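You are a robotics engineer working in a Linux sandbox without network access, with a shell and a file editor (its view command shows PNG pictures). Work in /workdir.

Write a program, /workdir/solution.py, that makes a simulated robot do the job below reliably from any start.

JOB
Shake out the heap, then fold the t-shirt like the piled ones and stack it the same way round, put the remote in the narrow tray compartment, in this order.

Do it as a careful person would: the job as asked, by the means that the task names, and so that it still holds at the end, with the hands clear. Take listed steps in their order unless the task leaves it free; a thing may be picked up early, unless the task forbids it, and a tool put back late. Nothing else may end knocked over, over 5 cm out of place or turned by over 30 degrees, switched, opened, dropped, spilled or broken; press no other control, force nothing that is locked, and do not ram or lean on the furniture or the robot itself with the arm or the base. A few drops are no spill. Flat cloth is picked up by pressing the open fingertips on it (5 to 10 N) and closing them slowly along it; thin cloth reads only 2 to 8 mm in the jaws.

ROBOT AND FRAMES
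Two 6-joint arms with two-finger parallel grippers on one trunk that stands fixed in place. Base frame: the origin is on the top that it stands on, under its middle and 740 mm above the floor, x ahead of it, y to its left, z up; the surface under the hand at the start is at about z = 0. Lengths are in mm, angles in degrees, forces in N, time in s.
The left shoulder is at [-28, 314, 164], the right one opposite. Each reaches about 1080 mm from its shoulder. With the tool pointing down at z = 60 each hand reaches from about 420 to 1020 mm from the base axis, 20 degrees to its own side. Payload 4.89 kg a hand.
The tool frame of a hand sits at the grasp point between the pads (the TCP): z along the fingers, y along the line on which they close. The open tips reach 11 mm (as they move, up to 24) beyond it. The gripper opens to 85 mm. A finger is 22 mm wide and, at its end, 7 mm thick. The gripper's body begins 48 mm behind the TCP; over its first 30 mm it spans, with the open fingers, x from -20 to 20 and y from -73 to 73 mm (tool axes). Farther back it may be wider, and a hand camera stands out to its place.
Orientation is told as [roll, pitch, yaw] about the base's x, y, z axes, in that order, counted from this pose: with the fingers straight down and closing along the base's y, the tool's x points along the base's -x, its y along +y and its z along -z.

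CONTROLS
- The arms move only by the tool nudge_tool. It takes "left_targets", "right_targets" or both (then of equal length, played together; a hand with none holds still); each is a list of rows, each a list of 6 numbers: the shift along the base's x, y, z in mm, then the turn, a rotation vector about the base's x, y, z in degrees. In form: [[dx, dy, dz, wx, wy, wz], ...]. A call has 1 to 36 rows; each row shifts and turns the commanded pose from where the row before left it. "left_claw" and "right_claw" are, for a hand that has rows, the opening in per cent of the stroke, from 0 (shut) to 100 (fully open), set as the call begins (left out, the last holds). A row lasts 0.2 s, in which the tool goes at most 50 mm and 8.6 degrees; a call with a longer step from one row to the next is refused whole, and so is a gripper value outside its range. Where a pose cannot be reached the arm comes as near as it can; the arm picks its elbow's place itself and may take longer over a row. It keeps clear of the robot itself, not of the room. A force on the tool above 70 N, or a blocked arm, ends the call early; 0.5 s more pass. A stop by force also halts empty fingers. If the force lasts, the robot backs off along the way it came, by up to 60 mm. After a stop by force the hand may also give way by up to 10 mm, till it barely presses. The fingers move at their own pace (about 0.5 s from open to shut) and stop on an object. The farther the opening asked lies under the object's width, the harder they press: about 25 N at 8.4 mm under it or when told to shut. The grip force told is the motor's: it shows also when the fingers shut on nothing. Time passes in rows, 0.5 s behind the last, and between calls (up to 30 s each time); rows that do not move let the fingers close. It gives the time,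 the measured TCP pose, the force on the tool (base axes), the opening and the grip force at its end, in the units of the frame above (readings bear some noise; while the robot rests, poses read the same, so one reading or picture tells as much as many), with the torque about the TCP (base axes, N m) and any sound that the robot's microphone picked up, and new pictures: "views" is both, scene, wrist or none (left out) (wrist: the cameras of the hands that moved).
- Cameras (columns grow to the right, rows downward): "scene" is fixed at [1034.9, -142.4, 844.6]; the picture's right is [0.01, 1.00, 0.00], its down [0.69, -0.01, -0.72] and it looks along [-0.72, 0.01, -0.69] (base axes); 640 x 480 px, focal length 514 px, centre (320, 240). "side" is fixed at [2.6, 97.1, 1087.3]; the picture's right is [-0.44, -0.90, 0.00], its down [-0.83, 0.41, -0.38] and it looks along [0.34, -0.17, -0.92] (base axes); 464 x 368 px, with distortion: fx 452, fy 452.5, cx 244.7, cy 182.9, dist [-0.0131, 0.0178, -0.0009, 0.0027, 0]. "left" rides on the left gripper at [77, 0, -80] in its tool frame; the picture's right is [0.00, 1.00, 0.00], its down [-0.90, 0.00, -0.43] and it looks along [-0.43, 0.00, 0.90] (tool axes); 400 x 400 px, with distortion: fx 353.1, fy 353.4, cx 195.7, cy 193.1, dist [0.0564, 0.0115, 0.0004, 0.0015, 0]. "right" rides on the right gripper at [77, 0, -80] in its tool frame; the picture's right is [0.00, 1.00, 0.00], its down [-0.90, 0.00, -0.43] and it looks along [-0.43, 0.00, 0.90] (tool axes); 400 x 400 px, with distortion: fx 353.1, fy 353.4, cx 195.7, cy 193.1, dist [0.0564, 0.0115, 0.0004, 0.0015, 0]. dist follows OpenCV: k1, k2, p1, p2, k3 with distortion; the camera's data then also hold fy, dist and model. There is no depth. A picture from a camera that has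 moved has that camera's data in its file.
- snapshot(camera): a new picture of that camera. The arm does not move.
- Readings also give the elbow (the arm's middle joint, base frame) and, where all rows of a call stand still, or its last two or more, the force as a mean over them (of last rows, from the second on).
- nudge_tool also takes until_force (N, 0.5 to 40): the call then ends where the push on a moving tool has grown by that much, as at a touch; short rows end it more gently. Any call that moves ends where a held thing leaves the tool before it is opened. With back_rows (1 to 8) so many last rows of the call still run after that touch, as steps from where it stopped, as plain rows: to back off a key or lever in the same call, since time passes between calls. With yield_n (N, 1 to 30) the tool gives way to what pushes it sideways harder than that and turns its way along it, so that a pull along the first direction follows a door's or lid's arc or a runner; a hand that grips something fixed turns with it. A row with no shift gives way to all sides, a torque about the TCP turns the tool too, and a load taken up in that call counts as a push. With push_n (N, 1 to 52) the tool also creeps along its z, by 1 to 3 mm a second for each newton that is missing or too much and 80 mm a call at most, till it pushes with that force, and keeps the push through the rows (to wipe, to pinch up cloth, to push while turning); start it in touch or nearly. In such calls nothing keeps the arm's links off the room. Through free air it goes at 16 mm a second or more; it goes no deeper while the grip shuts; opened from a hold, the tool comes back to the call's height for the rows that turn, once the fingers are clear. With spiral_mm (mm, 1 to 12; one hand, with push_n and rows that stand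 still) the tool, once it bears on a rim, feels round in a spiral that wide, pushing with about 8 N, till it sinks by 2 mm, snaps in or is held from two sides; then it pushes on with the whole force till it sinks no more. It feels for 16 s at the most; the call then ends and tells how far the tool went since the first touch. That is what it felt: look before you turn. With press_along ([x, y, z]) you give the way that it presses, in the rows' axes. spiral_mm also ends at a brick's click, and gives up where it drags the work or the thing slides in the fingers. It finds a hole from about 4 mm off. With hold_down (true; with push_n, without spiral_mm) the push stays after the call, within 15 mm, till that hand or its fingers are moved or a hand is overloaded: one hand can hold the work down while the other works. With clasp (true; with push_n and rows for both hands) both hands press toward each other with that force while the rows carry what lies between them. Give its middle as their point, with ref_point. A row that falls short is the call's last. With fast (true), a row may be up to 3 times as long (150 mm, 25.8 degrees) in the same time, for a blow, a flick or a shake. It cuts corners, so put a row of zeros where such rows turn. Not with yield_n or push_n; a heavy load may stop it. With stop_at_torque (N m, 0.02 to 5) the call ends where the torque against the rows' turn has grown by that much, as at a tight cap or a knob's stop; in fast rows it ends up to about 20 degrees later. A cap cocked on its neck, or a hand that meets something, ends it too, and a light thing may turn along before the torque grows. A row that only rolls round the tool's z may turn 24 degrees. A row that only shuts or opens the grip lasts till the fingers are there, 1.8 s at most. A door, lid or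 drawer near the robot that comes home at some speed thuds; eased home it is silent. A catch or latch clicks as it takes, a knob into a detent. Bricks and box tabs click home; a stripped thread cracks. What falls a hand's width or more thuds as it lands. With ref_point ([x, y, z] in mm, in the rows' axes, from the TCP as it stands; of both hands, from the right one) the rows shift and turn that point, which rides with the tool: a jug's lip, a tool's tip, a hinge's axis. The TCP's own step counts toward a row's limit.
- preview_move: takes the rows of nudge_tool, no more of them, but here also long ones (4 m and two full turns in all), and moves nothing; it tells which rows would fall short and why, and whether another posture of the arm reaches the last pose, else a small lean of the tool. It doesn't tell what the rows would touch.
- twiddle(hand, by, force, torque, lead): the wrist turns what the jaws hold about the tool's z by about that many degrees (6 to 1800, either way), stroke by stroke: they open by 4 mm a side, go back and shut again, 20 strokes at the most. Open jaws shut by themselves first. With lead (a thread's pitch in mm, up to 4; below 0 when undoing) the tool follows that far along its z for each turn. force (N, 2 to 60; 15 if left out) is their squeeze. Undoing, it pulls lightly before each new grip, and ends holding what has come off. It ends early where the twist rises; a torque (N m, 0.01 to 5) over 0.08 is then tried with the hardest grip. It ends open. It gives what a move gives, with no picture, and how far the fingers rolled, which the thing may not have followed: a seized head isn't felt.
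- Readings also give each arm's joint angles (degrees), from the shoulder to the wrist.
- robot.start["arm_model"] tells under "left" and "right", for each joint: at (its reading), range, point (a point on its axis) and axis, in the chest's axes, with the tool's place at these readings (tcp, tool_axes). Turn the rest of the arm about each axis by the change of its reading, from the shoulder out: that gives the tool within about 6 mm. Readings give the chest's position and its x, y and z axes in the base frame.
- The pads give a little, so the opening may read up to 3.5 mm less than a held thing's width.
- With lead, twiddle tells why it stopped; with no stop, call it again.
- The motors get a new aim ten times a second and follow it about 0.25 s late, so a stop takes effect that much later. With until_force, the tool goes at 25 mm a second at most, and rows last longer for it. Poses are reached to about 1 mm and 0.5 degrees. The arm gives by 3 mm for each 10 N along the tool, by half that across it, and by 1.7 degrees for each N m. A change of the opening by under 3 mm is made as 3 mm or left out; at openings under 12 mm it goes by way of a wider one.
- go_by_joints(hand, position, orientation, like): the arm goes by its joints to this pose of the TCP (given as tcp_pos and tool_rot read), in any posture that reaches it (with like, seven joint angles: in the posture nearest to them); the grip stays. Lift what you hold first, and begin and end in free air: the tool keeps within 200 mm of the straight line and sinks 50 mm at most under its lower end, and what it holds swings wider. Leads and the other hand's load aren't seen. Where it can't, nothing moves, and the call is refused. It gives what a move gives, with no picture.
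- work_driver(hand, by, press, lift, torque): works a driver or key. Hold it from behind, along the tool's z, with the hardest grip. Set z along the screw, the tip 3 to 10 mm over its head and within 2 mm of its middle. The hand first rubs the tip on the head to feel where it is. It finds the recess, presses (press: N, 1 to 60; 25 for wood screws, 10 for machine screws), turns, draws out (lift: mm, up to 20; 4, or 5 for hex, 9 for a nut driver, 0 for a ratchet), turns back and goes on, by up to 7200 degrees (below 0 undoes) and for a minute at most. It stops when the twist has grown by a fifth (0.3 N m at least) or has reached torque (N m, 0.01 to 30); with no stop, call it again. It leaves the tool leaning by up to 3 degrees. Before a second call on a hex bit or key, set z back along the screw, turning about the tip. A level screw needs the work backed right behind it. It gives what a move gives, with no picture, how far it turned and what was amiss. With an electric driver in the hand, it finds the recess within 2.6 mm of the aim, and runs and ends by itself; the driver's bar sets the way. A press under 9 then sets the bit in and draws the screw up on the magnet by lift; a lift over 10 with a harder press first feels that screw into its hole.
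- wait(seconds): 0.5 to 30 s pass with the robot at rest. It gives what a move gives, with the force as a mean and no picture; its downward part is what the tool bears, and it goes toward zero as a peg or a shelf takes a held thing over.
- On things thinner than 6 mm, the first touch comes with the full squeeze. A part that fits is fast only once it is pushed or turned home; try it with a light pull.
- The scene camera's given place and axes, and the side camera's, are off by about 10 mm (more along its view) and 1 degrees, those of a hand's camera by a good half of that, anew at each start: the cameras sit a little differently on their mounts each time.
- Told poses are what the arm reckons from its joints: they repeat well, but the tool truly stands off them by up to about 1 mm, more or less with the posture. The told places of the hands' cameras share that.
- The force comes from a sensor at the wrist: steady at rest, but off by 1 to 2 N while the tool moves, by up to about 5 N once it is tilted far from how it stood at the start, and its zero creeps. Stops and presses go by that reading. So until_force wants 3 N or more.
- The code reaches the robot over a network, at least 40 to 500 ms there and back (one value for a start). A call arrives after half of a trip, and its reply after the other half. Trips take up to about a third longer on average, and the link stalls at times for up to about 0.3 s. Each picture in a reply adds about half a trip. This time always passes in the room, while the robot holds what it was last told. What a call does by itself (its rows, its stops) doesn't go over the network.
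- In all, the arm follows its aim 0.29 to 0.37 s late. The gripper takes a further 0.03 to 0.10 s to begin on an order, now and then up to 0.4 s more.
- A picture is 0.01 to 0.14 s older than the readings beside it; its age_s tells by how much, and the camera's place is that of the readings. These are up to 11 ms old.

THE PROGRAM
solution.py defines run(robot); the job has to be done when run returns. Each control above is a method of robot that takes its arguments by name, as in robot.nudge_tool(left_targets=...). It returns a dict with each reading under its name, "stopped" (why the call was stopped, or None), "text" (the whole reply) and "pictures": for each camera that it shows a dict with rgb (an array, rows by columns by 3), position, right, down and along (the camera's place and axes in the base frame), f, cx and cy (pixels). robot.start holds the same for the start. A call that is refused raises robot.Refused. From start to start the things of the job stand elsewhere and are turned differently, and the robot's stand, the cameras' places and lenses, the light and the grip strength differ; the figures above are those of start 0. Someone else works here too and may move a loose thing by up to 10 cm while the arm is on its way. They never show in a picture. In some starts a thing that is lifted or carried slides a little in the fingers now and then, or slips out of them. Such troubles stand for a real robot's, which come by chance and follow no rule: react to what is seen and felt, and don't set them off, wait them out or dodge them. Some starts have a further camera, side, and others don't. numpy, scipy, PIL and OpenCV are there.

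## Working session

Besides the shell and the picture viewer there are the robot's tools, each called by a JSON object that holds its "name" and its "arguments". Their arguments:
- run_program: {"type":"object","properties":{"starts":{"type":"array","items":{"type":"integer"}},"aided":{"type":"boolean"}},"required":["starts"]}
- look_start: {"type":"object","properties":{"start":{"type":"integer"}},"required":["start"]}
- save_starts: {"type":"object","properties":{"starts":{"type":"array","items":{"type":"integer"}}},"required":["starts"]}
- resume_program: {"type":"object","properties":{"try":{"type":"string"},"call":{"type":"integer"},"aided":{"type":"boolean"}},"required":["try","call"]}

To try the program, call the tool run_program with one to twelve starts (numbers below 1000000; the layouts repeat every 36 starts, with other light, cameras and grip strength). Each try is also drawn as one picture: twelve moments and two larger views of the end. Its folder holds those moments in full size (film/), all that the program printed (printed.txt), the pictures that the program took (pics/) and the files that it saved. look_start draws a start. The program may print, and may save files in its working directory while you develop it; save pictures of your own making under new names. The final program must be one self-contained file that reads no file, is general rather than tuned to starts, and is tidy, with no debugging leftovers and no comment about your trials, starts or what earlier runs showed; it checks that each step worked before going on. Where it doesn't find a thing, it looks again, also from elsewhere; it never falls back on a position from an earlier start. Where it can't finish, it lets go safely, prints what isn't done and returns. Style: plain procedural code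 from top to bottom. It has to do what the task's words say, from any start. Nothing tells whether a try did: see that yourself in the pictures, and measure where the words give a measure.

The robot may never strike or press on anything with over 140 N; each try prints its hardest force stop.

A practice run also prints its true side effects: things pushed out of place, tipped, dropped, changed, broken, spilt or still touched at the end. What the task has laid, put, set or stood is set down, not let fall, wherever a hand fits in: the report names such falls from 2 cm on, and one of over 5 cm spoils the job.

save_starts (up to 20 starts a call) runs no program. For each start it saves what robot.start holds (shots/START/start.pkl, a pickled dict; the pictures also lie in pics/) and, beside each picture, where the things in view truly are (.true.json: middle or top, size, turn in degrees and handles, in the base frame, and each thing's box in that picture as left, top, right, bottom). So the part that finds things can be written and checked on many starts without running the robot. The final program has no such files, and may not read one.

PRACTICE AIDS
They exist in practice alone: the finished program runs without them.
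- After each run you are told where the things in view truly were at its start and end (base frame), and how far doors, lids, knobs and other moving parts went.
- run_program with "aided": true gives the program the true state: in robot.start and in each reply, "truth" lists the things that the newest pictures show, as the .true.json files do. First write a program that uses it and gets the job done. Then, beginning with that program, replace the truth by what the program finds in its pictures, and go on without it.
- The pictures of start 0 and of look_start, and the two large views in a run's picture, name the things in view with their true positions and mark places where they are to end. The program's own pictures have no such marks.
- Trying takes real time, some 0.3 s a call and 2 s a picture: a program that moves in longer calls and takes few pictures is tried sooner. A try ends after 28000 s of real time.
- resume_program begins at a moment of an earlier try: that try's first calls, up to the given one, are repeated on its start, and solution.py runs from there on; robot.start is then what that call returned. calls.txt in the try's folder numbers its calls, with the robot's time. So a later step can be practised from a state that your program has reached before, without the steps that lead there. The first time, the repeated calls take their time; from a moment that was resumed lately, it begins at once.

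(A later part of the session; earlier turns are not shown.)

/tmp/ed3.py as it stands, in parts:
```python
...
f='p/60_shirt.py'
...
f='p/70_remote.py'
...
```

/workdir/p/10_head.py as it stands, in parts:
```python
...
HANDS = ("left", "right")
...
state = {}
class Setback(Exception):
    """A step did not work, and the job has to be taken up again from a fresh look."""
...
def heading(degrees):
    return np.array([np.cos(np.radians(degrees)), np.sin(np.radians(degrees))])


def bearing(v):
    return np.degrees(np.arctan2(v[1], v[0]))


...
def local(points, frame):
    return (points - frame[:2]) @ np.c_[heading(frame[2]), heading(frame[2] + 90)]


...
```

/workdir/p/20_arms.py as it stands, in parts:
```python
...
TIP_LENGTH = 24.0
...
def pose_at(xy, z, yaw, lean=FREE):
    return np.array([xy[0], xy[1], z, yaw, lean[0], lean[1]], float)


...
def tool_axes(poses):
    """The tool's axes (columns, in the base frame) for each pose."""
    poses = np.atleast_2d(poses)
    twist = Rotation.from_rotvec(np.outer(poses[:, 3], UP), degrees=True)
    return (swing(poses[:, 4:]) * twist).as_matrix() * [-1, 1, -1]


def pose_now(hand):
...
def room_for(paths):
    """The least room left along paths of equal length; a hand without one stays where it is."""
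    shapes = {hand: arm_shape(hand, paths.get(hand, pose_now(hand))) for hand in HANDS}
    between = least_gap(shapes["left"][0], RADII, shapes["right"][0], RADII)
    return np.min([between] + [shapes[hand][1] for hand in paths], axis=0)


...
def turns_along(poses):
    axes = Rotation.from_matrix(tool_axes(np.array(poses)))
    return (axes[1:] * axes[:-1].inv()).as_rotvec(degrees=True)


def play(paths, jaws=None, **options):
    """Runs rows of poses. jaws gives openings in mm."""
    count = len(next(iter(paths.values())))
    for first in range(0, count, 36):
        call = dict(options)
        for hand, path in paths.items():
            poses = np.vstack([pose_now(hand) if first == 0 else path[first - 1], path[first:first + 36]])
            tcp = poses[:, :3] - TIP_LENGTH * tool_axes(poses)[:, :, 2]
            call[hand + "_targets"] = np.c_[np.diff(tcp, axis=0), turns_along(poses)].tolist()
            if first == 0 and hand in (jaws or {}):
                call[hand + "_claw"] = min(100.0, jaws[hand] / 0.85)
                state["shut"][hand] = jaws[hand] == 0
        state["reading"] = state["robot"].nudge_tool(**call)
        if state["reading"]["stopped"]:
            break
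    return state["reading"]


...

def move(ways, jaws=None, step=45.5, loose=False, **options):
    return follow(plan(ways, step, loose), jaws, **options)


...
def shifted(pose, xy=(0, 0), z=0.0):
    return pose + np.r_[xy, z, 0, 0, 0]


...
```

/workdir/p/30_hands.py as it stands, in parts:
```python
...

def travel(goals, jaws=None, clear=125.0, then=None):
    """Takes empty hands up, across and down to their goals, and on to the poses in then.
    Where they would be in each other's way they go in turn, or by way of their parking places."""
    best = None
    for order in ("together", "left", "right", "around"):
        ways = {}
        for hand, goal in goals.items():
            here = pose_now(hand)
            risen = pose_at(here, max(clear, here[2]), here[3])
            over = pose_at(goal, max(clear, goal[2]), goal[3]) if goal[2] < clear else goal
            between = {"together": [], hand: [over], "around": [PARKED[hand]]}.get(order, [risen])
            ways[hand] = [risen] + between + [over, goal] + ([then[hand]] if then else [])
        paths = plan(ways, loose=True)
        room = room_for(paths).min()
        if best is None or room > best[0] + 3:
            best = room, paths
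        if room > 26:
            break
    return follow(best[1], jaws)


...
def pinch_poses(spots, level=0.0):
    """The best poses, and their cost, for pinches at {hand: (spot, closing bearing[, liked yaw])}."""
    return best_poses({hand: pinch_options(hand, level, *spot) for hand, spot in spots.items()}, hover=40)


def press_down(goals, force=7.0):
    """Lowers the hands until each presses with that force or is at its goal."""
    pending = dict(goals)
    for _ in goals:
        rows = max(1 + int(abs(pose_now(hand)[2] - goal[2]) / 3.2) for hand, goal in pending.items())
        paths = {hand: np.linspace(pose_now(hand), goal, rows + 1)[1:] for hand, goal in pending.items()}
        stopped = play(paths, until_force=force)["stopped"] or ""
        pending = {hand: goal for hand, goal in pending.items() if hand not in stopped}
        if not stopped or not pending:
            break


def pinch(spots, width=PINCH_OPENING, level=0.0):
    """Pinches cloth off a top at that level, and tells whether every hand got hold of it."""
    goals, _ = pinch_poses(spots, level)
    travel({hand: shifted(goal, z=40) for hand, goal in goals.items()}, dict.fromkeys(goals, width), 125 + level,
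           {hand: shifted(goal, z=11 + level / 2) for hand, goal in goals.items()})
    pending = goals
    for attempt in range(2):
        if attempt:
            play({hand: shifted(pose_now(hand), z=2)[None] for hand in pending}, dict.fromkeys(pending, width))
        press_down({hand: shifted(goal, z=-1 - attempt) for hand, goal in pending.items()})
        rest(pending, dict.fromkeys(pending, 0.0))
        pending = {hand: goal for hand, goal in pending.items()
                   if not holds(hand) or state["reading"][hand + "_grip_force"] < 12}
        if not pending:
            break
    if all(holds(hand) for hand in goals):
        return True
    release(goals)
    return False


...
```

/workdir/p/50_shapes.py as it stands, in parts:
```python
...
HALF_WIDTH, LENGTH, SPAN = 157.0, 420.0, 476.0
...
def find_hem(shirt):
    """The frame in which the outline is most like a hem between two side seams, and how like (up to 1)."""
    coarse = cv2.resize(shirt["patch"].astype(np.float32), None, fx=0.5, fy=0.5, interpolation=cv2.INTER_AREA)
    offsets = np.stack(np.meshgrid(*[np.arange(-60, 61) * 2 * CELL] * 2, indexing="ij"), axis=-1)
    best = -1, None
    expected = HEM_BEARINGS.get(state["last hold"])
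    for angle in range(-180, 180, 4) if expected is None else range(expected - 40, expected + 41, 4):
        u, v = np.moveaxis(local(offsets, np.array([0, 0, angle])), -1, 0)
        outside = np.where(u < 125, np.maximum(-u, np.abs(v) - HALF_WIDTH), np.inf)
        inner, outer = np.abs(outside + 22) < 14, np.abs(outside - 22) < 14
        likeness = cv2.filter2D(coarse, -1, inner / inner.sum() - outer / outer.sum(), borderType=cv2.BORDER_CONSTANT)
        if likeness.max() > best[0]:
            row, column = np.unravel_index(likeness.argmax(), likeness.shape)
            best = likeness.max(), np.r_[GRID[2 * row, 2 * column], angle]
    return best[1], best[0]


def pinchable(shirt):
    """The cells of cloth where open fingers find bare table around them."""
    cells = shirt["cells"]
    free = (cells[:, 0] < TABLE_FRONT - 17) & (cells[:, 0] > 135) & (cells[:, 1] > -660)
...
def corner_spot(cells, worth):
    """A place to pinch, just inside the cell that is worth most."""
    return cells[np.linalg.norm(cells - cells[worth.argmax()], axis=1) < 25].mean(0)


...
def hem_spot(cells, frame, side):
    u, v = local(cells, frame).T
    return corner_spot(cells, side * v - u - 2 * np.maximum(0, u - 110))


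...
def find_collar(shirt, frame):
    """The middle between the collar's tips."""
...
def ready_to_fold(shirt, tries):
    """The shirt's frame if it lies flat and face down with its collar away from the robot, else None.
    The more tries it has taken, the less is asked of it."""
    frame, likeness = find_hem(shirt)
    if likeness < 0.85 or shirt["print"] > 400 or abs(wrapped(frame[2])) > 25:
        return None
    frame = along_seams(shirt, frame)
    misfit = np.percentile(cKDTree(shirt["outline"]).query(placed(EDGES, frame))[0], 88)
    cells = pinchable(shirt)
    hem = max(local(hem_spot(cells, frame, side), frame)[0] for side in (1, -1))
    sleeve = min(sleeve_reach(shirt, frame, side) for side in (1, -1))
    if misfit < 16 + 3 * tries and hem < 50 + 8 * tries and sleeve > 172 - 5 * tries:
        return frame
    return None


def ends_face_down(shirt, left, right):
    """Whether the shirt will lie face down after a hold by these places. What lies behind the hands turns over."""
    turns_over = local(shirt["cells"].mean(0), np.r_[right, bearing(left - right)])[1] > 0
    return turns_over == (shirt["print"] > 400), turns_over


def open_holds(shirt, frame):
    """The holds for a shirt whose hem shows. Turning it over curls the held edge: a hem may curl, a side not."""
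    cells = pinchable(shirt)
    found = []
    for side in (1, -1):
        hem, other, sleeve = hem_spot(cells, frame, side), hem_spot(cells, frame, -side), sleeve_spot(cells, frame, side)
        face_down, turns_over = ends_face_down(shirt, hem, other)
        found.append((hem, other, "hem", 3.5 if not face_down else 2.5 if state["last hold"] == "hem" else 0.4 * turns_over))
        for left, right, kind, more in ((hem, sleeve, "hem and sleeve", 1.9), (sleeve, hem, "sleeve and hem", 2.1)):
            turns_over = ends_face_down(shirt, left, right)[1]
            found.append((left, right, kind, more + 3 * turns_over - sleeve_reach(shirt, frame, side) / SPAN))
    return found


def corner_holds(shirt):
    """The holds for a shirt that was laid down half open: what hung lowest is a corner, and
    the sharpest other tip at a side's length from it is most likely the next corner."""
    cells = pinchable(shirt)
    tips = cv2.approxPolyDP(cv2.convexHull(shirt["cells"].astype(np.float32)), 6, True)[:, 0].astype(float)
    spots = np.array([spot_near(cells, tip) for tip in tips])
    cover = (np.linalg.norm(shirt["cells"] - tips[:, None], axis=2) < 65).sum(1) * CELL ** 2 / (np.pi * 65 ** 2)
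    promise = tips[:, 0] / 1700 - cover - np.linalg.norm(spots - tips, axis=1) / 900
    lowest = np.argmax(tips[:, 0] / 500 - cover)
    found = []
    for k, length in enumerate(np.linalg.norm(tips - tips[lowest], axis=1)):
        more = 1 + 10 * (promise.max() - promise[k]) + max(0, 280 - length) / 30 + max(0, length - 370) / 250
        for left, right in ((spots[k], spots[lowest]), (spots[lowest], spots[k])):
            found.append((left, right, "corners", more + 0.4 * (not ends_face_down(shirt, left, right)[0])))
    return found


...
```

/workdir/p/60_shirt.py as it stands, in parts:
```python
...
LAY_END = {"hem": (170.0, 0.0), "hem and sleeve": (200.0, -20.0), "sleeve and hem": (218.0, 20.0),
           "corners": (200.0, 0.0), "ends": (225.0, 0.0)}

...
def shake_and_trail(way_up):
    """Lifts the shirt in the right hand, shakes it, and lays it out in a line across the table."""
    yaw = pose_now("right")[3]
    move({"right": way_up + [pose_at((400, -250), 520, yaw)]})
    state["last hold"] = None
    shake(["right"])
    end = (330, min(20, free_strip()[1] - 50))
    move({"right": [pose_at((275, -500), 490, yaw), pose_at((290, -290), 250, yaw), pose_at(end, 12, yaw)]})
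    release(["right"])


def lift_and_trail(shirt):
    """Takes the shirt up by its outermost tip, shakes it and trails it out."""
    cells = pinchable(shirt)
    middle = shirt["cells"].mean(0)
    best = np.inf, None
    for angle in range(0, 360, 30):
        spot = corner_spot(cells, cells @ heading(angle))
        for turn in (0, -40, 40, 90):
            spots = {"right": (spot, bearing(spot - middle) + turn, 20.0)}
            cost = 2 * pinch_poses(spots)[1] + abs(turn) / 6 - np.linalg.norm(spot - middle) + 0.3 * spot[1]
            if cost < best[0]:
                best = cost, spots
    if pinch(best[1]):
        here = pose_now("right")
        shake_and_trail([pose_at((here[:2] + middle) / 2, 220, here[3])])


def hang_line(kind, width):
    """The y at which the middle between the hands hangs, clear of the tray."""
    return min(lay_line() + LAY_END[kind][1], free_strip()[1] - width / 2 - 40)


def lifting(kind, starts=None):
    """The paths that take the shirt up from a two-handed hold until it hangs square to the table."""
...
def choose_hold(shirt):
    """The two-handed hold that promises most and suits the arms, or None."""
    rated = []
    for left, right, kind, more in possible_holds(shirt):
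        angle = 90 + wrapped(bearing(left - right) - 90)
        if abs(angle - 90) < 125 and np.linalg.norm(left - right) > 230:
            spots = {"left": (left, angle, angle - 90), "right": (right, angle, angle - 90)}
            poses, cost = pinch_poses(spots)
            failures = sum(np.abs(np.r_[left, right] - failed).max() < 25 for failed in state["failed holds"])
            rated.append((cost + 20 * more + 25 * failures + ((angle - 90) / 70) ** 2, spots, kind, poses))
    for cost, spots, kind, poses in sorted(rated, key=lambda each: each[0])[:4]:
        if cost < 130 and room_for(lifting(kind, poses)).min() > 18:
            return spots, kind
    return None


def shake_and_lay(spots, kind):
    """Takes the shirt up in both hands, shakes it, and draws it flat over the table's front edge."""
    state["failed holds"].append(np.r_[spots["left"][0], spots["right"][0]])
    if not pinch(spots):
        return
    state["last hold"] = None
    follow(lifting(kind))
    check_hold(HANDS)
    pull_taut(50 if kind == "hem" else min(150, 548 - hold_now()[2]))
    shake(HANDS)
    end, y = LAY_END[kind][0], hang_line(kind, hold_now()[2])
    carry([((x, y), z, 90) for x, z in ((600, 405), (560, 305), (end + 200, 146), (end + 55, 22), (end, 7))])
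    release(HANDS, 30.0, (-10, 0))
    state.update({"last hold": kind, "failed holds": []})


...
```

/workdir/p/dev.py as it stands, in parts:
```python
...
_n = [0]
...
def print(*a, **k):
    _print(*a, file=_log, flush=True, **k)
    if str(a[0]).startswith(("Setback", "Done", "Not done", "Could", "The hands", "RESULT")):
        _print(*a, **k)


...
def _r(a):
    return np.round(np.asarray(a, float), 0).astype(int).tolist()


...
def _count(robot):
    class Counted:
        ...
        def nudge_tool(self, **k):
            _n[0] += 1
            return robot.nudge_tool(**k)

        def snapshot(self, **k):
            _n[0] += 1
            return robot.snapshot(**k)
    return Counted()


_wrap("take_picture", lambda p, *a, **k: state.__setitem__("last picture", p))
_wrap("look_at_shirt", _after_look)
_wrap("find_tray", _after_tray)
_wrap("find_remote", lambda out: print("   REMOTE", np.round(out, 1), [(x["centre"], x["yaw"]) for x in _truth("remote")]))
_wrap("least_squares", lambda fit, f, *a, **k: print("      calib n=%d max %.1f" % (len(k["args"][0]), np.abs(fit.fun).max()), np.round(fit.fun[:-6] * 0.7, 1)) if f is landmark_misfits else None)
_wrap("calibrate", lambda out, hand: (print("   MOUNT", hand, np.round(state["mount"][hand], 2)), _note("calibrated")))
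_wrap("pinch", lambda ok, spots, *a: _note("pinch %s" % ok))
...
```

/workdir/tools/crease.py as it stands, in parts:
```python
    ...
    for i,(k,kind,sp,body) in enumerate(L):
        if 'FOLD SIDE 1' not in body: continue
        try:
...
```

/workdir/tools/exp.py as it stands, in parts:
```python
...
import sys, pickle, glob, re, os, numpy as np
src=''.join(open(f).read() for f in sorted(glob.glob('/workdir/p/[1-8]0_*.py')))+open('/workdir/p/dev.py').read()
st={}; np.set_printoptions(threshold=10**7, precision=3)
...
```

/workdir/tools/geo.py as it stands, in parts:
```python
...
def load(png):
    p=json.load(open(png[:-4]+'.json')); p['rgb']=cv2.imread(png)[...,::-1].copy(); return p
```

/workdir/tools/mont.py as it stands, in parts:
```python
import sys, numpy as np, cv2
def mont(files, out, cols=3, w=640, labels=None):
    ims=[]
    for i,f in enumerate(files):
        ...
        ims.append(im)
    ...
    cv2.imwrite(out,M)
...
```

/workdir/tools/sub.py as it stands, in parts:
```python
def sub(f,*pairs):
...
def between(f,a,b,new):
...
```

```bash
cd /workdir && grep -E "=== case|path|PREVIEW|would fall|out of reach|SETBACK|joint angles" runs/024_start52/printed.txt | cut -c1-700
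```

```text
=== case 9.948141000922316 {'left': array([ 500., -109.,   -1.,  -60.,   -0.,    0.]), 'right': array([ 147., -321.,    7.,  -75.,  -12.,   43.])}
left path [[453, 443, 272, -22, 0, 0], [461, 346, 246, -29, 0, 0], [472, 222, 213, -37, 0, 0], [479, 139, 191, -43, 0, 0], [486, 57, 169, -49, 0, 0], [493, -26, 147, -54, 0, 0], [500, -109, 125, -60, 0, 0], [500, -109, 39, -60, 0, 0]] [ 500. -109.   24.  -60.    0.    0.]
right path [[437, -173, 442, -4, 23, 4], [386, -199, 387, -16, 20, 11], [321, -232, 315, -32, 20, 11], [277, -254, 268, -43, 13, 23], [234, -276, 220, -53, 20, 34], [190, -299, 173, -64, 13, 45], [147, -321, 125, -75, 6, 56], [147, -321, 47, -75, -12, 43]] [ 147. -321.   32.  -75.  -12.   43.]
PREVIEW ['stopped', 'text', 'right hand would fall short', 'pictures'] right hand would fall short: row 22, 23 (row 22: the arm would meet the robot's body; short by 13.0 mm and 4.0 degrees; no clear posture reaches the last pose from here; it does with the tool turned by [-3.0, 10.0, -11.0] degrees about the base axes)
left_joint angles: [39.0, 34.9, 0.0, 87.1, 121.9, 89.9, -20.8]
right_joint angles: [52.8, -13.4 [39.0, 34.9, 0.0, 87.1, 121.9, 89.9, -20.8] [52.8, -13.4, 0.0, 148.4, 99.8, 122.8, 138.5] [ 501. -110.   39.  -60.    0.    0.] [ 147. -322.   60.  -75.   -9.   46.]
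SETBACK a move fell short: out of reach
=== case 6.994043970694277 {'left': array([ 453., -315.,   -1.,  -88.,   -0.,    0.]), 'right': array([ 162., -332.,    7.,  -88.,   -2.,   45.])}
left path [[450, 427, 271, -23, 0, 0], [451, 296, 245, -35, 0, 0], [451, 208, 228, -42, 0, 0], [452, 92, 205, -53, 0, 0], [452, 5, 188, -60, 0, 0], [452, -97, 168, -69, 0, 0], [453, -228, 142, -80, 0, 0], [453, -315, 82, -88, 0, 0]] [ 453. -315.   24.  -88.    0.    0.]
right path [[435, -174, 439, -5, 19, 0], [387, -202, 384, -19, 13, 0], [355, -220, 347, -29, 6, 11], [312, -245, 298, -42, 11, 26], [280, -264, 261, -52, 4, 38], [242, -285, 217, -63, 3, 51], [194, -313, 162, -78, 6, 56], [162, -332, 86, -88, 2, 51]] [ 162. -332.   32.  -88.   -2.   45.]
PREVIEW ['stopped', 'text', 'right hand would fall short', 'pictures'] right hand would fall short: row 23, 24 (row 23: the arm would meet the robot's body; short by 9.0 mm and 2.0 degrees; no clear posture reaches the last pose from here; it does with the tool turned by [0.0, 11.0, -11.0] degrees about the base axes)
left_joint angles: [52.6, 54.2, 0.0, 51.7, 106.2, 90.0, -35.5]
right_joint angles: [43.6, -11 [52.6, 54.2, 0.0, 51.7, 106.2, 90.0, -35.5] [43.6, -11.8, 0.0, 147.6, 100.0, 122.0, 142.0] [ 453. -315.   39.  -88.   -0.    0.] [ 163. -332.   57.  -88.   -0.   47.]
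SETBACK a move fell short: out of reach
=== case 43.02162994101404 {'left': array([142., -34.,   3.,   1.,  24.,   0.]), 'right': array([ 145., -335.,    5., -164.,   34.,    9.])}
left path [[440, 455, 275, -19, 0, 0], [407, 401, 259, -17, 0, 0], [365, 333, 238, -14, 13, 0], [324, 264, 217, -12, 13, 0], [291, 210, 200, -9, 13, 0], [254, 149, 181, -7, 13, 0], [226, 103, 167, -5, 13, 0], [189, 42, 148, -3, 13, 0], [156, -11, 132, 0, 13, 0], [142, -34, 43, 1, 24, 0]] [142. -34.  28.   1.  24.   0.]
right path [[441, -171, 447, -5, 21, 0], [409, -189, 412, -23, 13, 0], [367, -212, 367, -45, 13, 0], [326, -235, 321, -67, 13, 0], [293, -253, 286, -85, 22, 0], [256, -273, 246, -105, 26, 0], [228, -288, 216, -120, 32, 11], [191, -309, 175, -140, 37, 11], [159, -327, 140, -157, 46, 11], [145, -335, 45, -164, 34, 9]] [ 145. -335.   30. -164.   34.    9.]
PREVIEW ['stopped', 'text', 'right hand would fall short', 'pictures'] right hand would fall short: row 26, 27, 28 (row 26: the arm would meet the robot's body; short by 21.0 mm and 7.0 degrees; another posture of the arm reaches the last pose)
left_joint angles: [56.2, 2.2, 0.0, 117.0, 111.5, 79.0, 56.0]
right_joint angles: [1.0, -18.1,  [56.2, 2.2, 0.0, 117.0, 111.5, 79.0, 56.0] [1.0, -18.1, 0.0, 134.4, 70.3, 99.2, 162.3] [142. -34. 126.   1.  13.  -0.] [ 158. -327.  140. -157.   46.   11.]
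SETBACK a move fell short: out of reach
=== case 11.821465994089813 {'left': array([ 180., -350.,    5.,   76.,    8.,   34.]), 'right': array([ 431., -412.,    5.,   76.,    8.,   34.])}
left path [[437, 429, 271, -15, 0, 0], [397, 306, 248, -1, 0, 0], [356, 183, 225, 14, 0, 0], [315, 60, 202, 28, 0, 0], [275, -63, 179, 42, 0, 0], [234, -186, 156, 57, 6, 11], [198, -295, 135, 70, 15, 26], [180, -350, 85, 76, 14, 34]] [ 180. -350.   30.   76.    8.   34.]
right path [[449, -177, 441, 4, 19, 0], [446, -214, 391, 15, 0, 0], [443, -251, 341, 27, 0, 0], [440, -288, 291, 38, 0, 0], [437, -325, 241, 49, 0, 0], [434, -362, 192, 61, 6, 11], [432, -395, 147, 71, 13, 30], [431, -412, 85, 76, 11, 40]] [ 431. -412.   30.   76.    8.   34.]
PREVIEW ['stopped', 'text', 'left hand would fall short', 'right hand would fall short', 'pictures'] left hand would fall short: row 23 (row 23: the arm would meet the other arm; short by 27.0 mm and 4.0 degrees; another posture of the arm reaches the last pose)
right hand would fall short: row 23 (row 23: the arm would meet the other arm; short by 18.0 mm and 3.0 degrees; another posture of the arm reaches the last pose)
left_joint angles: [62.5, 36.3, 0.0, 95.8, 158.5, 64.2, 144.8]
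left hand out of reach, approached as far as the arm can: row 23 (row 23: the arm would meet the other arm; short by 27.0 mm and 4.0 degrees)
SETBACK a move fell short: out of reach
=== case 29.13979927572737 {'left': array([ 394., -376.,    3.,   12.,   23.,    5.]), 'right': array([ 139., -301.,    7.,   12.,   44.,    9.])}
left path [[446, 427, 273, -18, 0, 0], [438, 301, 249, -14, 0, 0], [430, 174, 226, -9, 0, 0], [422, 47, 203, -4, 0, 0], [414, -66, 182, 0, 0, 0], [408, -165, 164, 4, 0, 0], [403, -241, 150, 7, 5, 0], [400, -292, 141, 9, 13, 0], [394, -376, 125, 12, 20, 11], [394, -376, 64, 12, 22, 7]] [ 394. -376.   28.   12.   23.    5.]
right path [[435, -172, 441, 0, 19, 0], [389, -193, 391, 2, 13, 0], [342, -213, 341, 4, 3, 17], [295, -233, 291, 6, -6, 34], [253, -251, 247, 8, -20, 49], [217, -267, 208, 9, -26, 56], [189, -280, 178, 10, -6, 52], [170, -288, 158, 11, 13, 45], [139, -301, 125, 12, 32, 34], [139, -301, 66, 12, 41, 15]] [ 139. -301.   32.   12.   44.    9.]
PREVIEW ['stopped', 'text', 'every row is in reach', 'pictures'] every row is in reach
left_joint angles: [51.7, 67.4, 0.0, 28.1, 84.1, 68.6, 61.4]
right_joint angles: [5.2, -7.0, 0.0,  [51.7, 67.4, 0.0, 28.1, 84.1, 68.6, 61.4] [5.2, -7.0, 0.0, 145.9, 93.9, 94.8, -4.7] [ 395. -376.   28.   12.   24.    5.] [ 139. -301.   32.   12.   44.    9.]
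```

```bash
cd /workdir && python3 tools/looks.py /tmp/l.png 235 8 runs/020_start28/look0[3-5].pkl runs/020_start28/look0[7-9].pkl runs/020_start28/look1[01].pkl runs/020_start30/look0[4-6].pkl runs/020_start30/look0[89].pkl runs/020_start30/look1[0-2].pkl runs/020_start35/look0[2-4].pkl runs/020_start35/look0[6-9].pkl runs/020_start35/look10.pkl  runs/020_start33/look0[6-9].pkl runs/020_start33/look1[0-2].pkl runs/023_start52/look03.pkl runs/023_start52/look0[4-8].pkl runs/023_start67/look2[0-2].pkl runs/023_start49/look1[5-9].pkl runs/023_start49/look20.pkl runs/023_start63/look0[78].pkl
```

```text
(no output)
```

View /tmp/l.png

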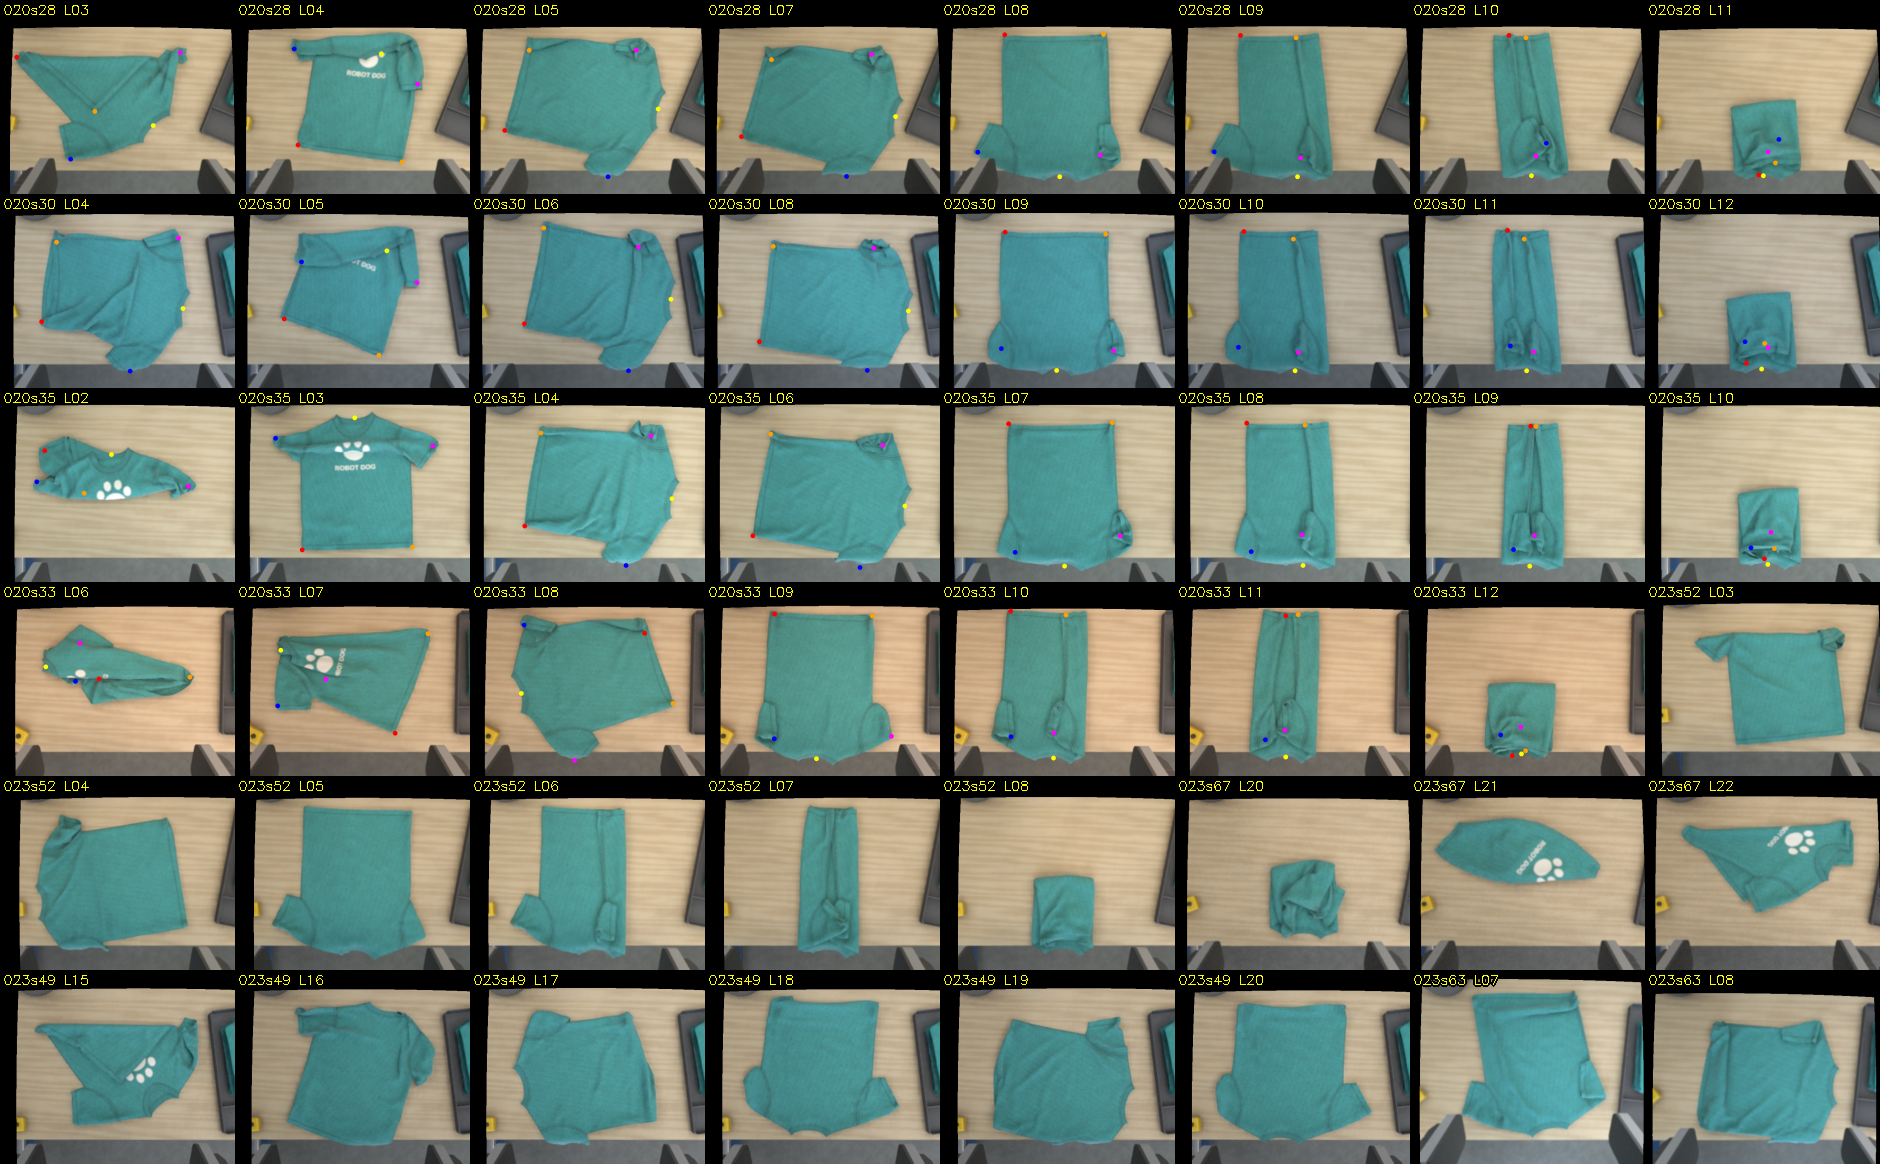

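```bash
cd /workdir && for d in runs/016_start* runs/020_start* runs/023_start*; do grep -E "SEAMS|FOLD SIDE 1|RESULT|Setback in.*(size|side did)" $d/log.txt | sed -E 's/neck.*//; s/over.*//; s/ +/ /g' | tr '\n' ' ' | sed -E "s/SEAMS/\n${d:5} /g; s/FOLD SIDE 1/FOLD/g" | grep . ; done
```

```text
 
016_start12  [ 1.664e+02 -1.807e+02 1.000e-01] misfit 5.5 hem [[1, 147], [-2, -137]] sleeves [216, 196]   FOLD 
 
016_start14  [ 166.4 -176.1 0.9] misfit 7.2 hem [[4, 150], [-7, -134]] sleeves [195, 235]   FOLD 
 
016_start15  [ 167.3 -186. 2.9] misfit 7.2 hem [[16, 148], [5, -134]] sleeves [174, 192]  
 
016_start16  [ 166.1 -178.5 2. ] misfit 9.1 hem [[4, 152], [-5, -143]] sleeves [198, 237]   FOLD 
 
016_start17  [ 167.7 -172.6 -0.7] misfit 4.5 hem [[2, 140], [-4, -142]] sleeves [205, 238]   FOLD 
 
016_start18  [ 165.4 -198.4 1.8] misfit 6.4 hem [[10, 141], [6, -143]] sleeves [199, 215]   FOLD 
 
016_start19  [ 162.4 -175.1 4.7] misfit 12.6 hem [[24, 125], [3, -135]] sleeves [179, 220]  
 
016_start20  [ 166.6 -183.8 0.8] misfit 7.2 hem [[4, 150], [-2, -139]] sleeves [237, 243]   FOLD 
 
016_start21  [ 164.3 -180.2 2.2] misfit 10.1 hem [[11, 150], [-6, -136]] sleeves [188, 242]   FOLD 
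 
020_start24  [ 166.3 -178.6 -3.5] misfit 15.0 hem [[-6, 130], [0, -123]] sleeves [188, 160]   
020_start24  [ 167.5 -162.5 -2.2] misfit 11.6 hem [[4, 128], [8, -152]] sleeves [196, 188]   FOLD RESULT flaw 0.85 c=240  
 
020_start25  [ 160. -168.8 3. ] misfit 19.6 hem [[19, 137], [15, -143]] sleeves [190, 208]   
020_start25  [ 164. -174.5 3.4] misfit 13.5 hem [[17, 136], [3, -141]] sleeves [191, 243]   FOLD RESULT flaw 0.77 c=213  
 
020_start26  [ 163.4 -176.3 0.5] misfit 6.4 hem [[4, 146], [-2, -138]] sleeves [183, 240]   FOLD RESULT flaw 0.75 c=135  
 
020_start27  [ 164.2 -178.9 0.2] misfit 8.7 hem [[6, 140], [7, -136]] sleeves [240, 182]   FOLD RESULT flaw 1.35 c=151   
020_start27  [ 163. -188.4 1.9] misfit 13.4 hem [[16, 135], [11, -124]] sleeves [185, 179]   FOLD Setback in folding and stacking the shirt: the folded shirt has not the size of those on the pile 
 
020_start28  [ 166.1 -193.8 3.2] misfit 9.6 hem [[13, 144], [1, -134]] sleeves [176, 245]   FOLD RESULT flaw 1.01 c=165  
 
020_start29  [ 162.9 -171.7 1.1] misfit 9.1 hem [[5, 151], [-3, -142]] sleeves [211, 191]   FOLD RESULT flaw 0.78 c=146  
 
020_start30  [ 166.7 -198. 3.1] misfit 10.7 hem [[25, 153], [7, -134]] sleeves [193, 202]   FOLD RESULT flaw 0.71 c=181  
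 
020_start33  [ 164.1 -181.5 -2.9] misfit 4.9 hem [[-3, 136], [1, -138]] sleeves [217, 175]   FOLD RESULT flaw 0.90 c=185  
 
020_start34  [ 164.4 -171.9 2.6] misfit 8.1 hem [[8, 147], [-4, -140]] sleeves [188, 245]   FOLD RESULT flaw 0.87 c=131  
 
020_start35  [ 163.7 -171. 1.1] misfit 11.7 hem [[9, 146], [10, -139]] sleeves [201, 190]   FOLD RESULT flaw 0.82 c=148  
 
023_start37  [ 135.4 -176.4 -4.7] misfit 10.7 hem [[22, 130], [25, -136]] sleeves [193, 178]   FOLD RESULT flaw 1.33 c=141   
023_start37  [ 124.1 -171.6 -2.5] misfit 7.6 hem [[30, 136], [29, -132]] sleeves [201, 198]   FOLD RESULT flaw 0.84 c=259  
 
023_start40  [ 166.1 -180.2 -0.6] misfit 6.2 hem [[4, 134], [2, -121]] sleeves [204, 243]   FOLD RESULT flaw 0.73 c=160  
 
023_start43  [ 120.8 -180.6 -1.1] misfit 4.6 hem [[37, 138], [31, -144]] sleeves [251, 230]   FOLD RESULT flaw 1.44 c=144   
023_start43  [ 160.4 -174. -2.8] misfit 12.6 hem [[1, 126], [16, -134]] sleeves [184, 172]   
023_start43  [ 163.5 -186.9 0.8] misfit 4.5 hem [[10, 145], [-1, -139]] sleeves [192, 208]   FOLD RESULT flaw 0.58 c=341  
 
023_start46  [ 161.5 -179.9 1.4] misfit 7.1 hem [[10, 152], [-8, -128]] sleeves [204, 205]   FOLD RESULT flaw 1.20 c=160   
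023_start46  [ 113.5 -172.1 0.8] misfit 8.7 hem [[35, 134], [31, -142]] sleeves [208, 203]   FOLD RESULT flaw 1.19 c=284  
 
023_start49  [ 108.8 -182.1 -1.6] misfit 13.0 hem [[38, 145], [41, -134]] sleeves [192, 199]   FOLD  
023_start49  [ 119.3 -172.9 -6. ] misfit 3.3 hem [[30, 146], [50, -139]] sleeves [247, 207]   
023_start49  [ 140.7 -177.8 -4.5] misfit 3.2 hem [[21, 141], [41, -145]] sleeves [249, 203]   FOLD RESULT flaw 0.83 c=275  
 
023_start52  [ 166.1 -171.1 0.7] misfit 7.9 hem [[7, 150], [-7, -139]] sleeves [197, 243]   FOLD RESULT flaw 0.82 c=134  
 
023_start60  [ 106.8 -158.9 0.7] misfit 4.4 hem [[41, 150], [38, -141]] sleeves [179, 201]   FOLD RESULT flaw 0.98 c=150  
 
023_start61  [ 134.1 -175.3 5. ] misfit 13.2 hem [[31, 141], [11, -139]] sleeves [192, 210]   FOLD RESULT flaw 1.72 c=135   
023_start61  [ 1.659e+02 -1.649e+02 -1.000e-01] misfit 11.7 hem [[7, 140], [6, -136]] sleeves [209, 199]   FOLD RESULT flaw 0.77 c=257  
 
023_start63  [ 118.4 -193.9 10.6] misfit 6.8 hem [[55, 139], [4, -138]] sleeves [180, 237]   
023_start63  [ 160.7 -182.4 -2.9] misfit 3.8 hem [[-6, 142], [12, -133]] sleeves [182, 214]   FOLD RESULT flaw 1.47 c=188  
 
023_start67  [ 135.7 -172.5 -3.9] misfit 8.7 hem [[21, 130], [28, -140]] sleeves [186, 193]   FOLD RESULT flaw 1.15 c=141   
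023_start67  [ 117. -167.2 3.5] misfit 14.7 hem [[39, 119], [29, -134]] sleeves [171, 210]   FOLD Setback in folding and stacking the shirt: the folded shirt has not the size of those on the pile  
023_start67  [ 164.9 -180.7 1.2] misfit 5.7 hem [[0, 143], [1, -142]] sleeves [198, 207]   FOLD RESULT flaw 0.69 c=380  
 
023_start68  [ 128.6 -178.4 2.8] misfit 12.4 hem [[31, 128], [22, -133]] sleeves [188, 210]   FOLD RESULT flaw 1.13 c=147   
023_start68  [ 110.4 -169.6 -5.9] misfit 22.0 hem [[36, 132], [52, -151]] sleeves [161, 141]   
023_start68  [ 134.2 -214.5 15.7] misfit 31.9 hem [[86, 151], [12, -112]] sleeves [110, 226]   
023_start68  [ 117. -174. -0.5] misfit 13.6 hem [[53, 140], [55, -134]] sleeves [132, 184]  
 
023_start69  [ 168.6 -154. -2.1] misfit 15.1 hem [[-3, 123], [10, -145]] sleeves [203, 181]   FOLD RESULT flaw 0.70 c=158  
```

```bash
cd /workdir && grep -h RESULT runs/020_start*/log.txt | cut -c1-260; python3 - <<'E'
import pickle
d=pickle.load(open('runs/020_start26/stack01.pkl','rb'))
for t in d['truth']: print(t)
E
```

```text
RESULT flaw 0.85 c=240 over [3, -2, 14, 12] print 1422 of 1455 at [11, -6] [('corners', [[115, -80], [111, 87], [-96, 95], [-100, -83]], 'neck', [-108, 10], 90.0)]
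RESULT flaw 0.77 c=213 over [11, 0, 15, 6] print 1467 of 1383 at [14, -9] [('corners', [[124, 81], [-106, 93], [-106, -86], [116, -81]], 'neck', [-112, 5], 84.0)]
RESULT flaw 0.75 c=135 over [5, 13, 12, 6] print 1464 of 1396 at [28, -12] [('corners', [[108, -84], [116, 87], [-101, 85], [-88, -98]], 'neck', [-100, -11], 82.0)]
RESULT flaw 1.35 c=151 over [11, 2, 13, 27] print 1416 of 1566 at [11, 4] [('corners', [[112, 87], [-83, 110], [-108, -73], [113, -84]], 'neck', [-110, 5], 85.0)]
RESULT flaw 1.01 c=165 over [12, 14, 12, 20] print 1550 of 1471 at [17, -12] [('corners', [[109, 90], [-105, 87], [-92, -105], [117, -80]], 'neck', [-112, -22], 79.0)]
RESULT flaw 0.78 c=146 over [-1, 0, 16, 15] print 1449 of 1397 at [19, -9] [('corners', [[118, 83], [-96, 97], [-100, -77], [110, -87]], 'neck', [-100, 6], 85.0)]
RESULT flaw 0.71 c=181 over [14, 5, 10, 14] print 1447 of 1349 at [1, 3] [('corners', [[110, -82], [112, 86], [-109, 100], [-117, -84]], 'neck', [-126, -6], 81.0)]
RESULT flaw 0.90 c=185 over [12, 18, 8, 6] print 1435 of 1520 at [25, -5] [('corners', [[107, -93], [109, 93], [-102, 87], [-83, -103]], 'neck', [-107, -1], 84.0)]
RESULT flaw 0.87 c=131 over [9, 16, 6, 17] print 1422 of 1421 at [20, -8] [('corners', [[113, 90], [-105, 80], [-88, -104], [98, -95]], 'neck', [-103, -7], 86.0)]
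RESULT flaw 0.82 c=148 over [13, 13, 11, 7] print 1430 of 1465 at [11, -3] [('corners', [[110, 83], [-92, 93], [-116, -86], [108, -84]], 'neck', [-84, 3], 85.0)]
{'name': 'teal t-shirt', 'centre': [319.0, 261.0, 62.0], 'corners': [[401.0, 168.0, 57.0], [422.0, 338.0, 60.0], [205.0, 352.0, 56.0], [205.0, 168.0, 45.0]], 'top_z': 82.0, 'own_corners': [[218.0, 196.0, 53.0], [259.0, 296.0, 50.0], [266.0, 343.0, 48.0], [294.0, 280.0, 60.0]], 'lies_open': 0.28, 'neck': [199.0, 256.0, 47.0]}
{'name': 'remote', 'centre': [469.0, -538.0, 13.0], 'size': [110.0, 40.0, 25.0], 'yaw': 121.0, 'tilt': 0, 'foot_top_z': [0.0, 25.0]}
{'name': 'narrow tray compartment', 'top': [466.0, 241.0, 4.0], 'size': [220.0, 70.0], 'yaw': 84.0}
```

```bash
cd /workdir && python3 - <<'E'
import sys; sys.path.insert(0,'tools')
from sub import sub, between
between('p/20_arms.py','def play(','def move(','''def rows_of(poses):
    """The rows of a nudge that leads from the first pose through the others."""
    tcp = poses[:, :3] - TIP_LENGTH * tool_axes(poses)[:, :, 2]
    return np.c_[np.diff(tcp, axis=0), turns_along(poses)].tolist()


def play(paths, jaws=None, **options):
    """Runs rows of poses. jaws gives openings in mm."""
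    count = len(next(iter(paths.values())))
    for first in range(0, count, 36):
        call = dict(options)
        for hand, path in paths.items():
            call[hand + "_targets"] = rows_of(np.vstack([path[first - 1] if first else pose_now(hand), path[first:first + 36]]))
            if first == 0 and hand in (jaws or {}):
                call[hand + "_claw"] = min(100.0, jaws[hand] / 0.85)
                state["shut"][hand] = jaws[hand] == 0
        state["reading"] = state["robot"].nudge_tool(**call)
        if state["reading"]["stopped"]:
            break
    return state["reading"]


def leave_room(paths):
    return room_for(paths).min() >= min(12, room_for({hand: pose_now(hand) for hand in paths}).min() - 3)


def in_reach(paths):
    """Whether the robot itself expects to get through the paths."""
    call = {}
    for hand, path in paths.items():
        picks = np.linspace(0, len(path) - 1, min(36, len(path))).round().astype(int)
        call[hand + "_targets"] = rows_of(np.vstack([pose_now(hand), path[picks]]))
    return "fall short" not in state["robot"].preview_move(**call)["text"]


def follow(paths, jaws=None, **options):
    """Runs rows of poses if they leave the arms room, and makes sure that the hands got to the end."""
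    if not leave_room(paths):
        raise Setback("the arms have no room for a move")
    reading = play(paths, jaws, **options)
    miss = max(np.linalg.norm(pose_now(hand)[:3] - path[-1, :3]) for hand, path in paths.items())
    if miss > 12:
        raise Setback("a move fell short: %s" % (reading["stopped"] or "out of reach"))
    return reading


''')
sub('p/30_hands.py','''def travel(goals, jaws=None, clear=125.0, then=None):
    """Takes empty hands up, across and down to their goals, and on to the poses in then.
''','''def travelling(goals, clear=125.0, then=None):
    """The paths that take empty hands up, across and down to their goals, and on to the poses in then.
''','''    return follow(best[1], jaws)
''','''    return best[1]


def travel(goals, jaws=None):
    return follow(travelling(goals), jaws)
''','''def press_down(''','''def approaching(goals, level=0.0):
    """The paths that bring the hands to just above their pinches."""
    return travelling({hand: shifted(goal, z=40) for hand, goal in goals.items()}, 125 + level,
                      {hand: shifted(goal, z=11 + level / 2) for hand, goal in goals.items()})


def can_pinch(goals):
    paths = {hand: np.vstack([path, goals[hand]]) for hand, path in approaching(goals).items()}
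    return leave_room(paths) and in_reach(paths)


def press_down(''','''    travel({hand: shifted(goal, z=40) for hand, goal in goals.items()}, dict.fromkeys(goals, width), 125 + level,
           {hand: shifted(goal, z=11 + level / 2) for hand, goal in goals.items()})
''','''    follow(approaching(goals, level), dict.fromkeys(goals, width))
''')
between('p/50_shapes.py','def open_holds','def corner_holds','''def open_holds(shirt, frame):
    """The holds for a shirt whose hem shows. Turning it over curls the edge between the hands, so that is
    done by a sleeve's tip. A curled hem only comes straight when the shirt hangs by both sleeves."""
    cells = pinchable(shirt)
    curled = state["last hold"] == "hem" and local(find_collar(shirt, frame), frame)[0] < LENGTH - 18
    hems, sleeves = ([spot(cells, frame, side) for side in (1, -1)] for spot in (hem_spot, sleeve_spot))
    found = []
    for k in (0, 1):
        face_down, turns_over = ends_face_down(shirt, hems[k], hems[1 - k])
        more = 5 if turns_over or curled else 3.2 if not face_down else 2.5 * (state["last hold"] == "hem")
        found += [(hems[k], hems[1 - k], "hem", more), (sleeves[k], sleeves[1 - k], "sleeves",
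                                                        2.6 if ends_face_down(shirt, sleeves[k], sleeves[1 - k])[0] else 3.4)]
        reach = abs(local(sleeves[k], frame)[1])
        for left, right, kind in ((hems[k], sleeves[k], "hem and sleeve"), (sleeves[k], hems[k], "sleeve and hem")):
            face_down, turns_over = ends_face_down(shirt, left, right)
            more = 1.9 if face_down and not curled else 5.0
            found.append((left, right, kind, more - reach / SPAN + turns_over * max(0, 190 - reach) / 12))
    return found


''')
sub('p/50_shapes.py','''    hem = max(local(hem_spot(cells, frame, side), frame)[0] for side in (1, -1))
''','''    hem = np.mean([local(hem_spot(cells, frame, side), frame)[0] for side in (1, -1)])
''','hem < 50 + 8 * tries','hem < 19 + 6 * tries')
between('p/60_shirt.py','def lift_and_trail','def hang_line','''def failures_at(spots):
    """How often a pinch at these spots has failed since the shirt last moved."""
    return sum(failed.keys() == spots.keys() and all(np.abs(failed[hand][0] - spots[hand][0]).max() < 25 for hand in spots)
               for failed in state["failed pinches"])


def take_hold(spots):
    state["failed pinches"].append(spots)
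    if not pinch(spots):
        return False
    state.update({"last hold": None, "failed pinches": []})
    return True


def lift_and_trail(shirt):
    """Takes the shirt up by its outermost tip, shakes it and trails it out."""
    cells = pinchable(shirt)
    middle = shirt["cells"].mean(0)
    rated = []
    for angle in range(0, 360, 30):
        spot = corner_spot(cells, cells @ heading(angle))
        for turn in (0, -40, 40, 90):
            spots = {"right": (spot, bearing(spot - middle) + turn, 20.0)}
            poses, cost = pinch_poses(spots)
            rated.append((2 * cost + abs(turn) / 6 - np.linalg.norm(spot - middle) + 0.3 * spot[1] + 50 * failures_at(spots),
                          spots, poses))
    for _, spots, poses in sorted(rated, key=lambda each: each[0])[:12]:
        if can_pinch(poses):
            break
    if take_hold(spots):
        here = pose_now("right")
        shake_and_trail([pose_at((here[:2] + middle) / 2, 220, here[3])])


''')
sub('p/60_shirt.py','''            failures = sum(np.abs(np.r_[left, right] - failed).max() < 25 for failed in state["failed holds"])
            rated.append((cost + 20 * more + 25 * failures + ((angle - 90) / 70) ** 2, spots, kind, poses))
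    for cost, spots, kind, poses in sorted(rated, key=lambda each: each[0])[:4]:
        if cost < 130 and room_for(lifting(kind, poses)).min() > 18:
''','''            rated.append((cost + 20 * more + 35 * failures_at(spots) + ((angle - 90) / 70) ** 2, spots, kind, poses))
    for cost, spots, kind, poses in sorted(rated, key=lambda each: each[0])[:5]:
        if cost < 130 and room_for(lifting(kind, poses)).min() > 18 and can_pinch(poses):
''','''    state["failed holds"].append(np.r_[spots["left"][0], spots["right"][0]])
    if not pinch(spots):
        return
    state["last hold"] = None
''','''    if not take_hold(spots):
        return
''','''    state.update({"last hold": kind, "failed holds": []})
''','''    state["last hold"] = kind
''','''           "corners": (200.0, 0.0), "ends": (225.0, 0.0)}''','''           "sleeves": (200.0, 0.0), "corners": (200.0, 0.0), "ends": (225.0, 0.0)}''',
'''    move({"right": way_up + [pose_at((400, -250), 520, yaw)]})
    state["last hold"] = None
''','''    move({"right": way_up + [pose_at((400, -250), 520, yaw)]})
''')
sub('p/80_run.py','"failed holds": []','"failed pinches": []')
sub('p/dev.py','''            _n[0] += 1
            return robot.nudge_tool(**k)
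''','''            _n[0] += 1
            r = robot.nudge_tool(**k)
            if r["stopped"] and "as much as was asked" not in r["stopped"] and "grown" not in r["stopped"] or "out of reach" in r["text"]:
                print("   !! c=%d" % _n[0], r["stopped"], [l for l in r["text"].split("\\n") if "out of reach" in l], [(_r(r[h + "_tcp_pos"]), _r(r[h + "_wrist_force"])) for h in HANDS], [f.name for f in _tb.extract_stack()[-7:-1] if f.name != "outer"])
            return r

        def preview_move(self, **k):
            _n[0] += 1
            r = robot.preview_move(**k)
            if "fall short" in r["text"]:
                print("      preview:", r["text"][:130].replace("\\n", " "))
            return r
''')
E
grep -n "last hold" p/[1-8]0*.py; grep -h "pinch True" runs/023_start52/log.txt | head -3; grep -rhoE "stopped in row[^|]*" runs/0[12]*/log.txt | sed -E 's/[0-9]+/N/g' | sort | uniq -c; grep -n "force" runs/012_start0/printed.txt | head -3
```

```text
p/50_shapes.py:18:    expected = HEM_BEARINGS.get(state["last hold"])
p/50_shapes.py:141:    curled = state["last hold"] == "hem" and local(find_collar(shirt, frame), frame)[0] < LENGTH - 18
p/50_shapes.py:146:        more = 5 if turns_over or curled else 3.2 if not face_down else 2.5 * (state["last hold"] == "hem")
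p/50_shapes.py:179:    plain = likeness > (0.76 if state["last hold"] in HEM_BEARINGS else 0.87)
p/50_shapes.py:182:    if state["last hold"] is not None and area > 0.48 * 2 * HALF_WIDTH * LENGTH:
p/50_shapes.py:186:    if np.linalg.norm(ends[1] - ends[0]) < 385 or state["last hold"] is not None:
p/60_shirt.py:39:    state.update({"last hold": None, "failed pinches": []})
p/60_shirt.py:103:    state["last hold"] = kind
p/60_shirt.py:114:        frame = ready_to_fold(shirt, max(0, kinds.count("hem") - 1)) if state["last hold"] == "hem" else None
p/60_shirt.py:306:        state["last hold"] = None
p/80_run.py:31:                  "last hold": None, "failed pinches": [], "near pile": False, "flaws": [],
  pinch True     c=42 t=101 w=334 | l [450, 470, 280, -20, 0, 0] F=[0, 0, 0] o=85.1 g=0 | r [415, -286, 6, 39, 0, 0] F=[0, 2, 5] o=2.5 g=32 | 
  pinch True     c=53 t=133 w=610 | l [339, 22, 6, -10, 0, 0] F=[0, -2, 4] o=3.1 g=32 | r [262, -365, 7, -10, 23, -4] F=[0, 1, 4] o=2.0 g=32 | 
  pinch True     c=69 t=179 w=1054 | l [487, 45, 3, -90, 0, 0] F=[-1, 0, 2] o=3.1 g=33 | r [219, 44, 4, -90, 0, 0] F=[1, 1, 5] o=2.8 g=33 | 
      2 stopped in row N (left hand): the arm w
      2 stopped in row N (left hand): the arm was blocked (arm near the other arm); the commanded pose is now the measured one
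      1 stopped in row N (right hand): the arm 
      1 stopped in row N (right hand): the arm was blocked (arm near the robot's body); the commanded pose is now the measured one
      2 stopped in row N (right hand): the forc
      2 stopped in row N (right hand): the held
      1 stopped in row N (right hand): the held 
      3 stopped in row N (right hand): the held thing left the tool; the commanded pose is now the measured one
```

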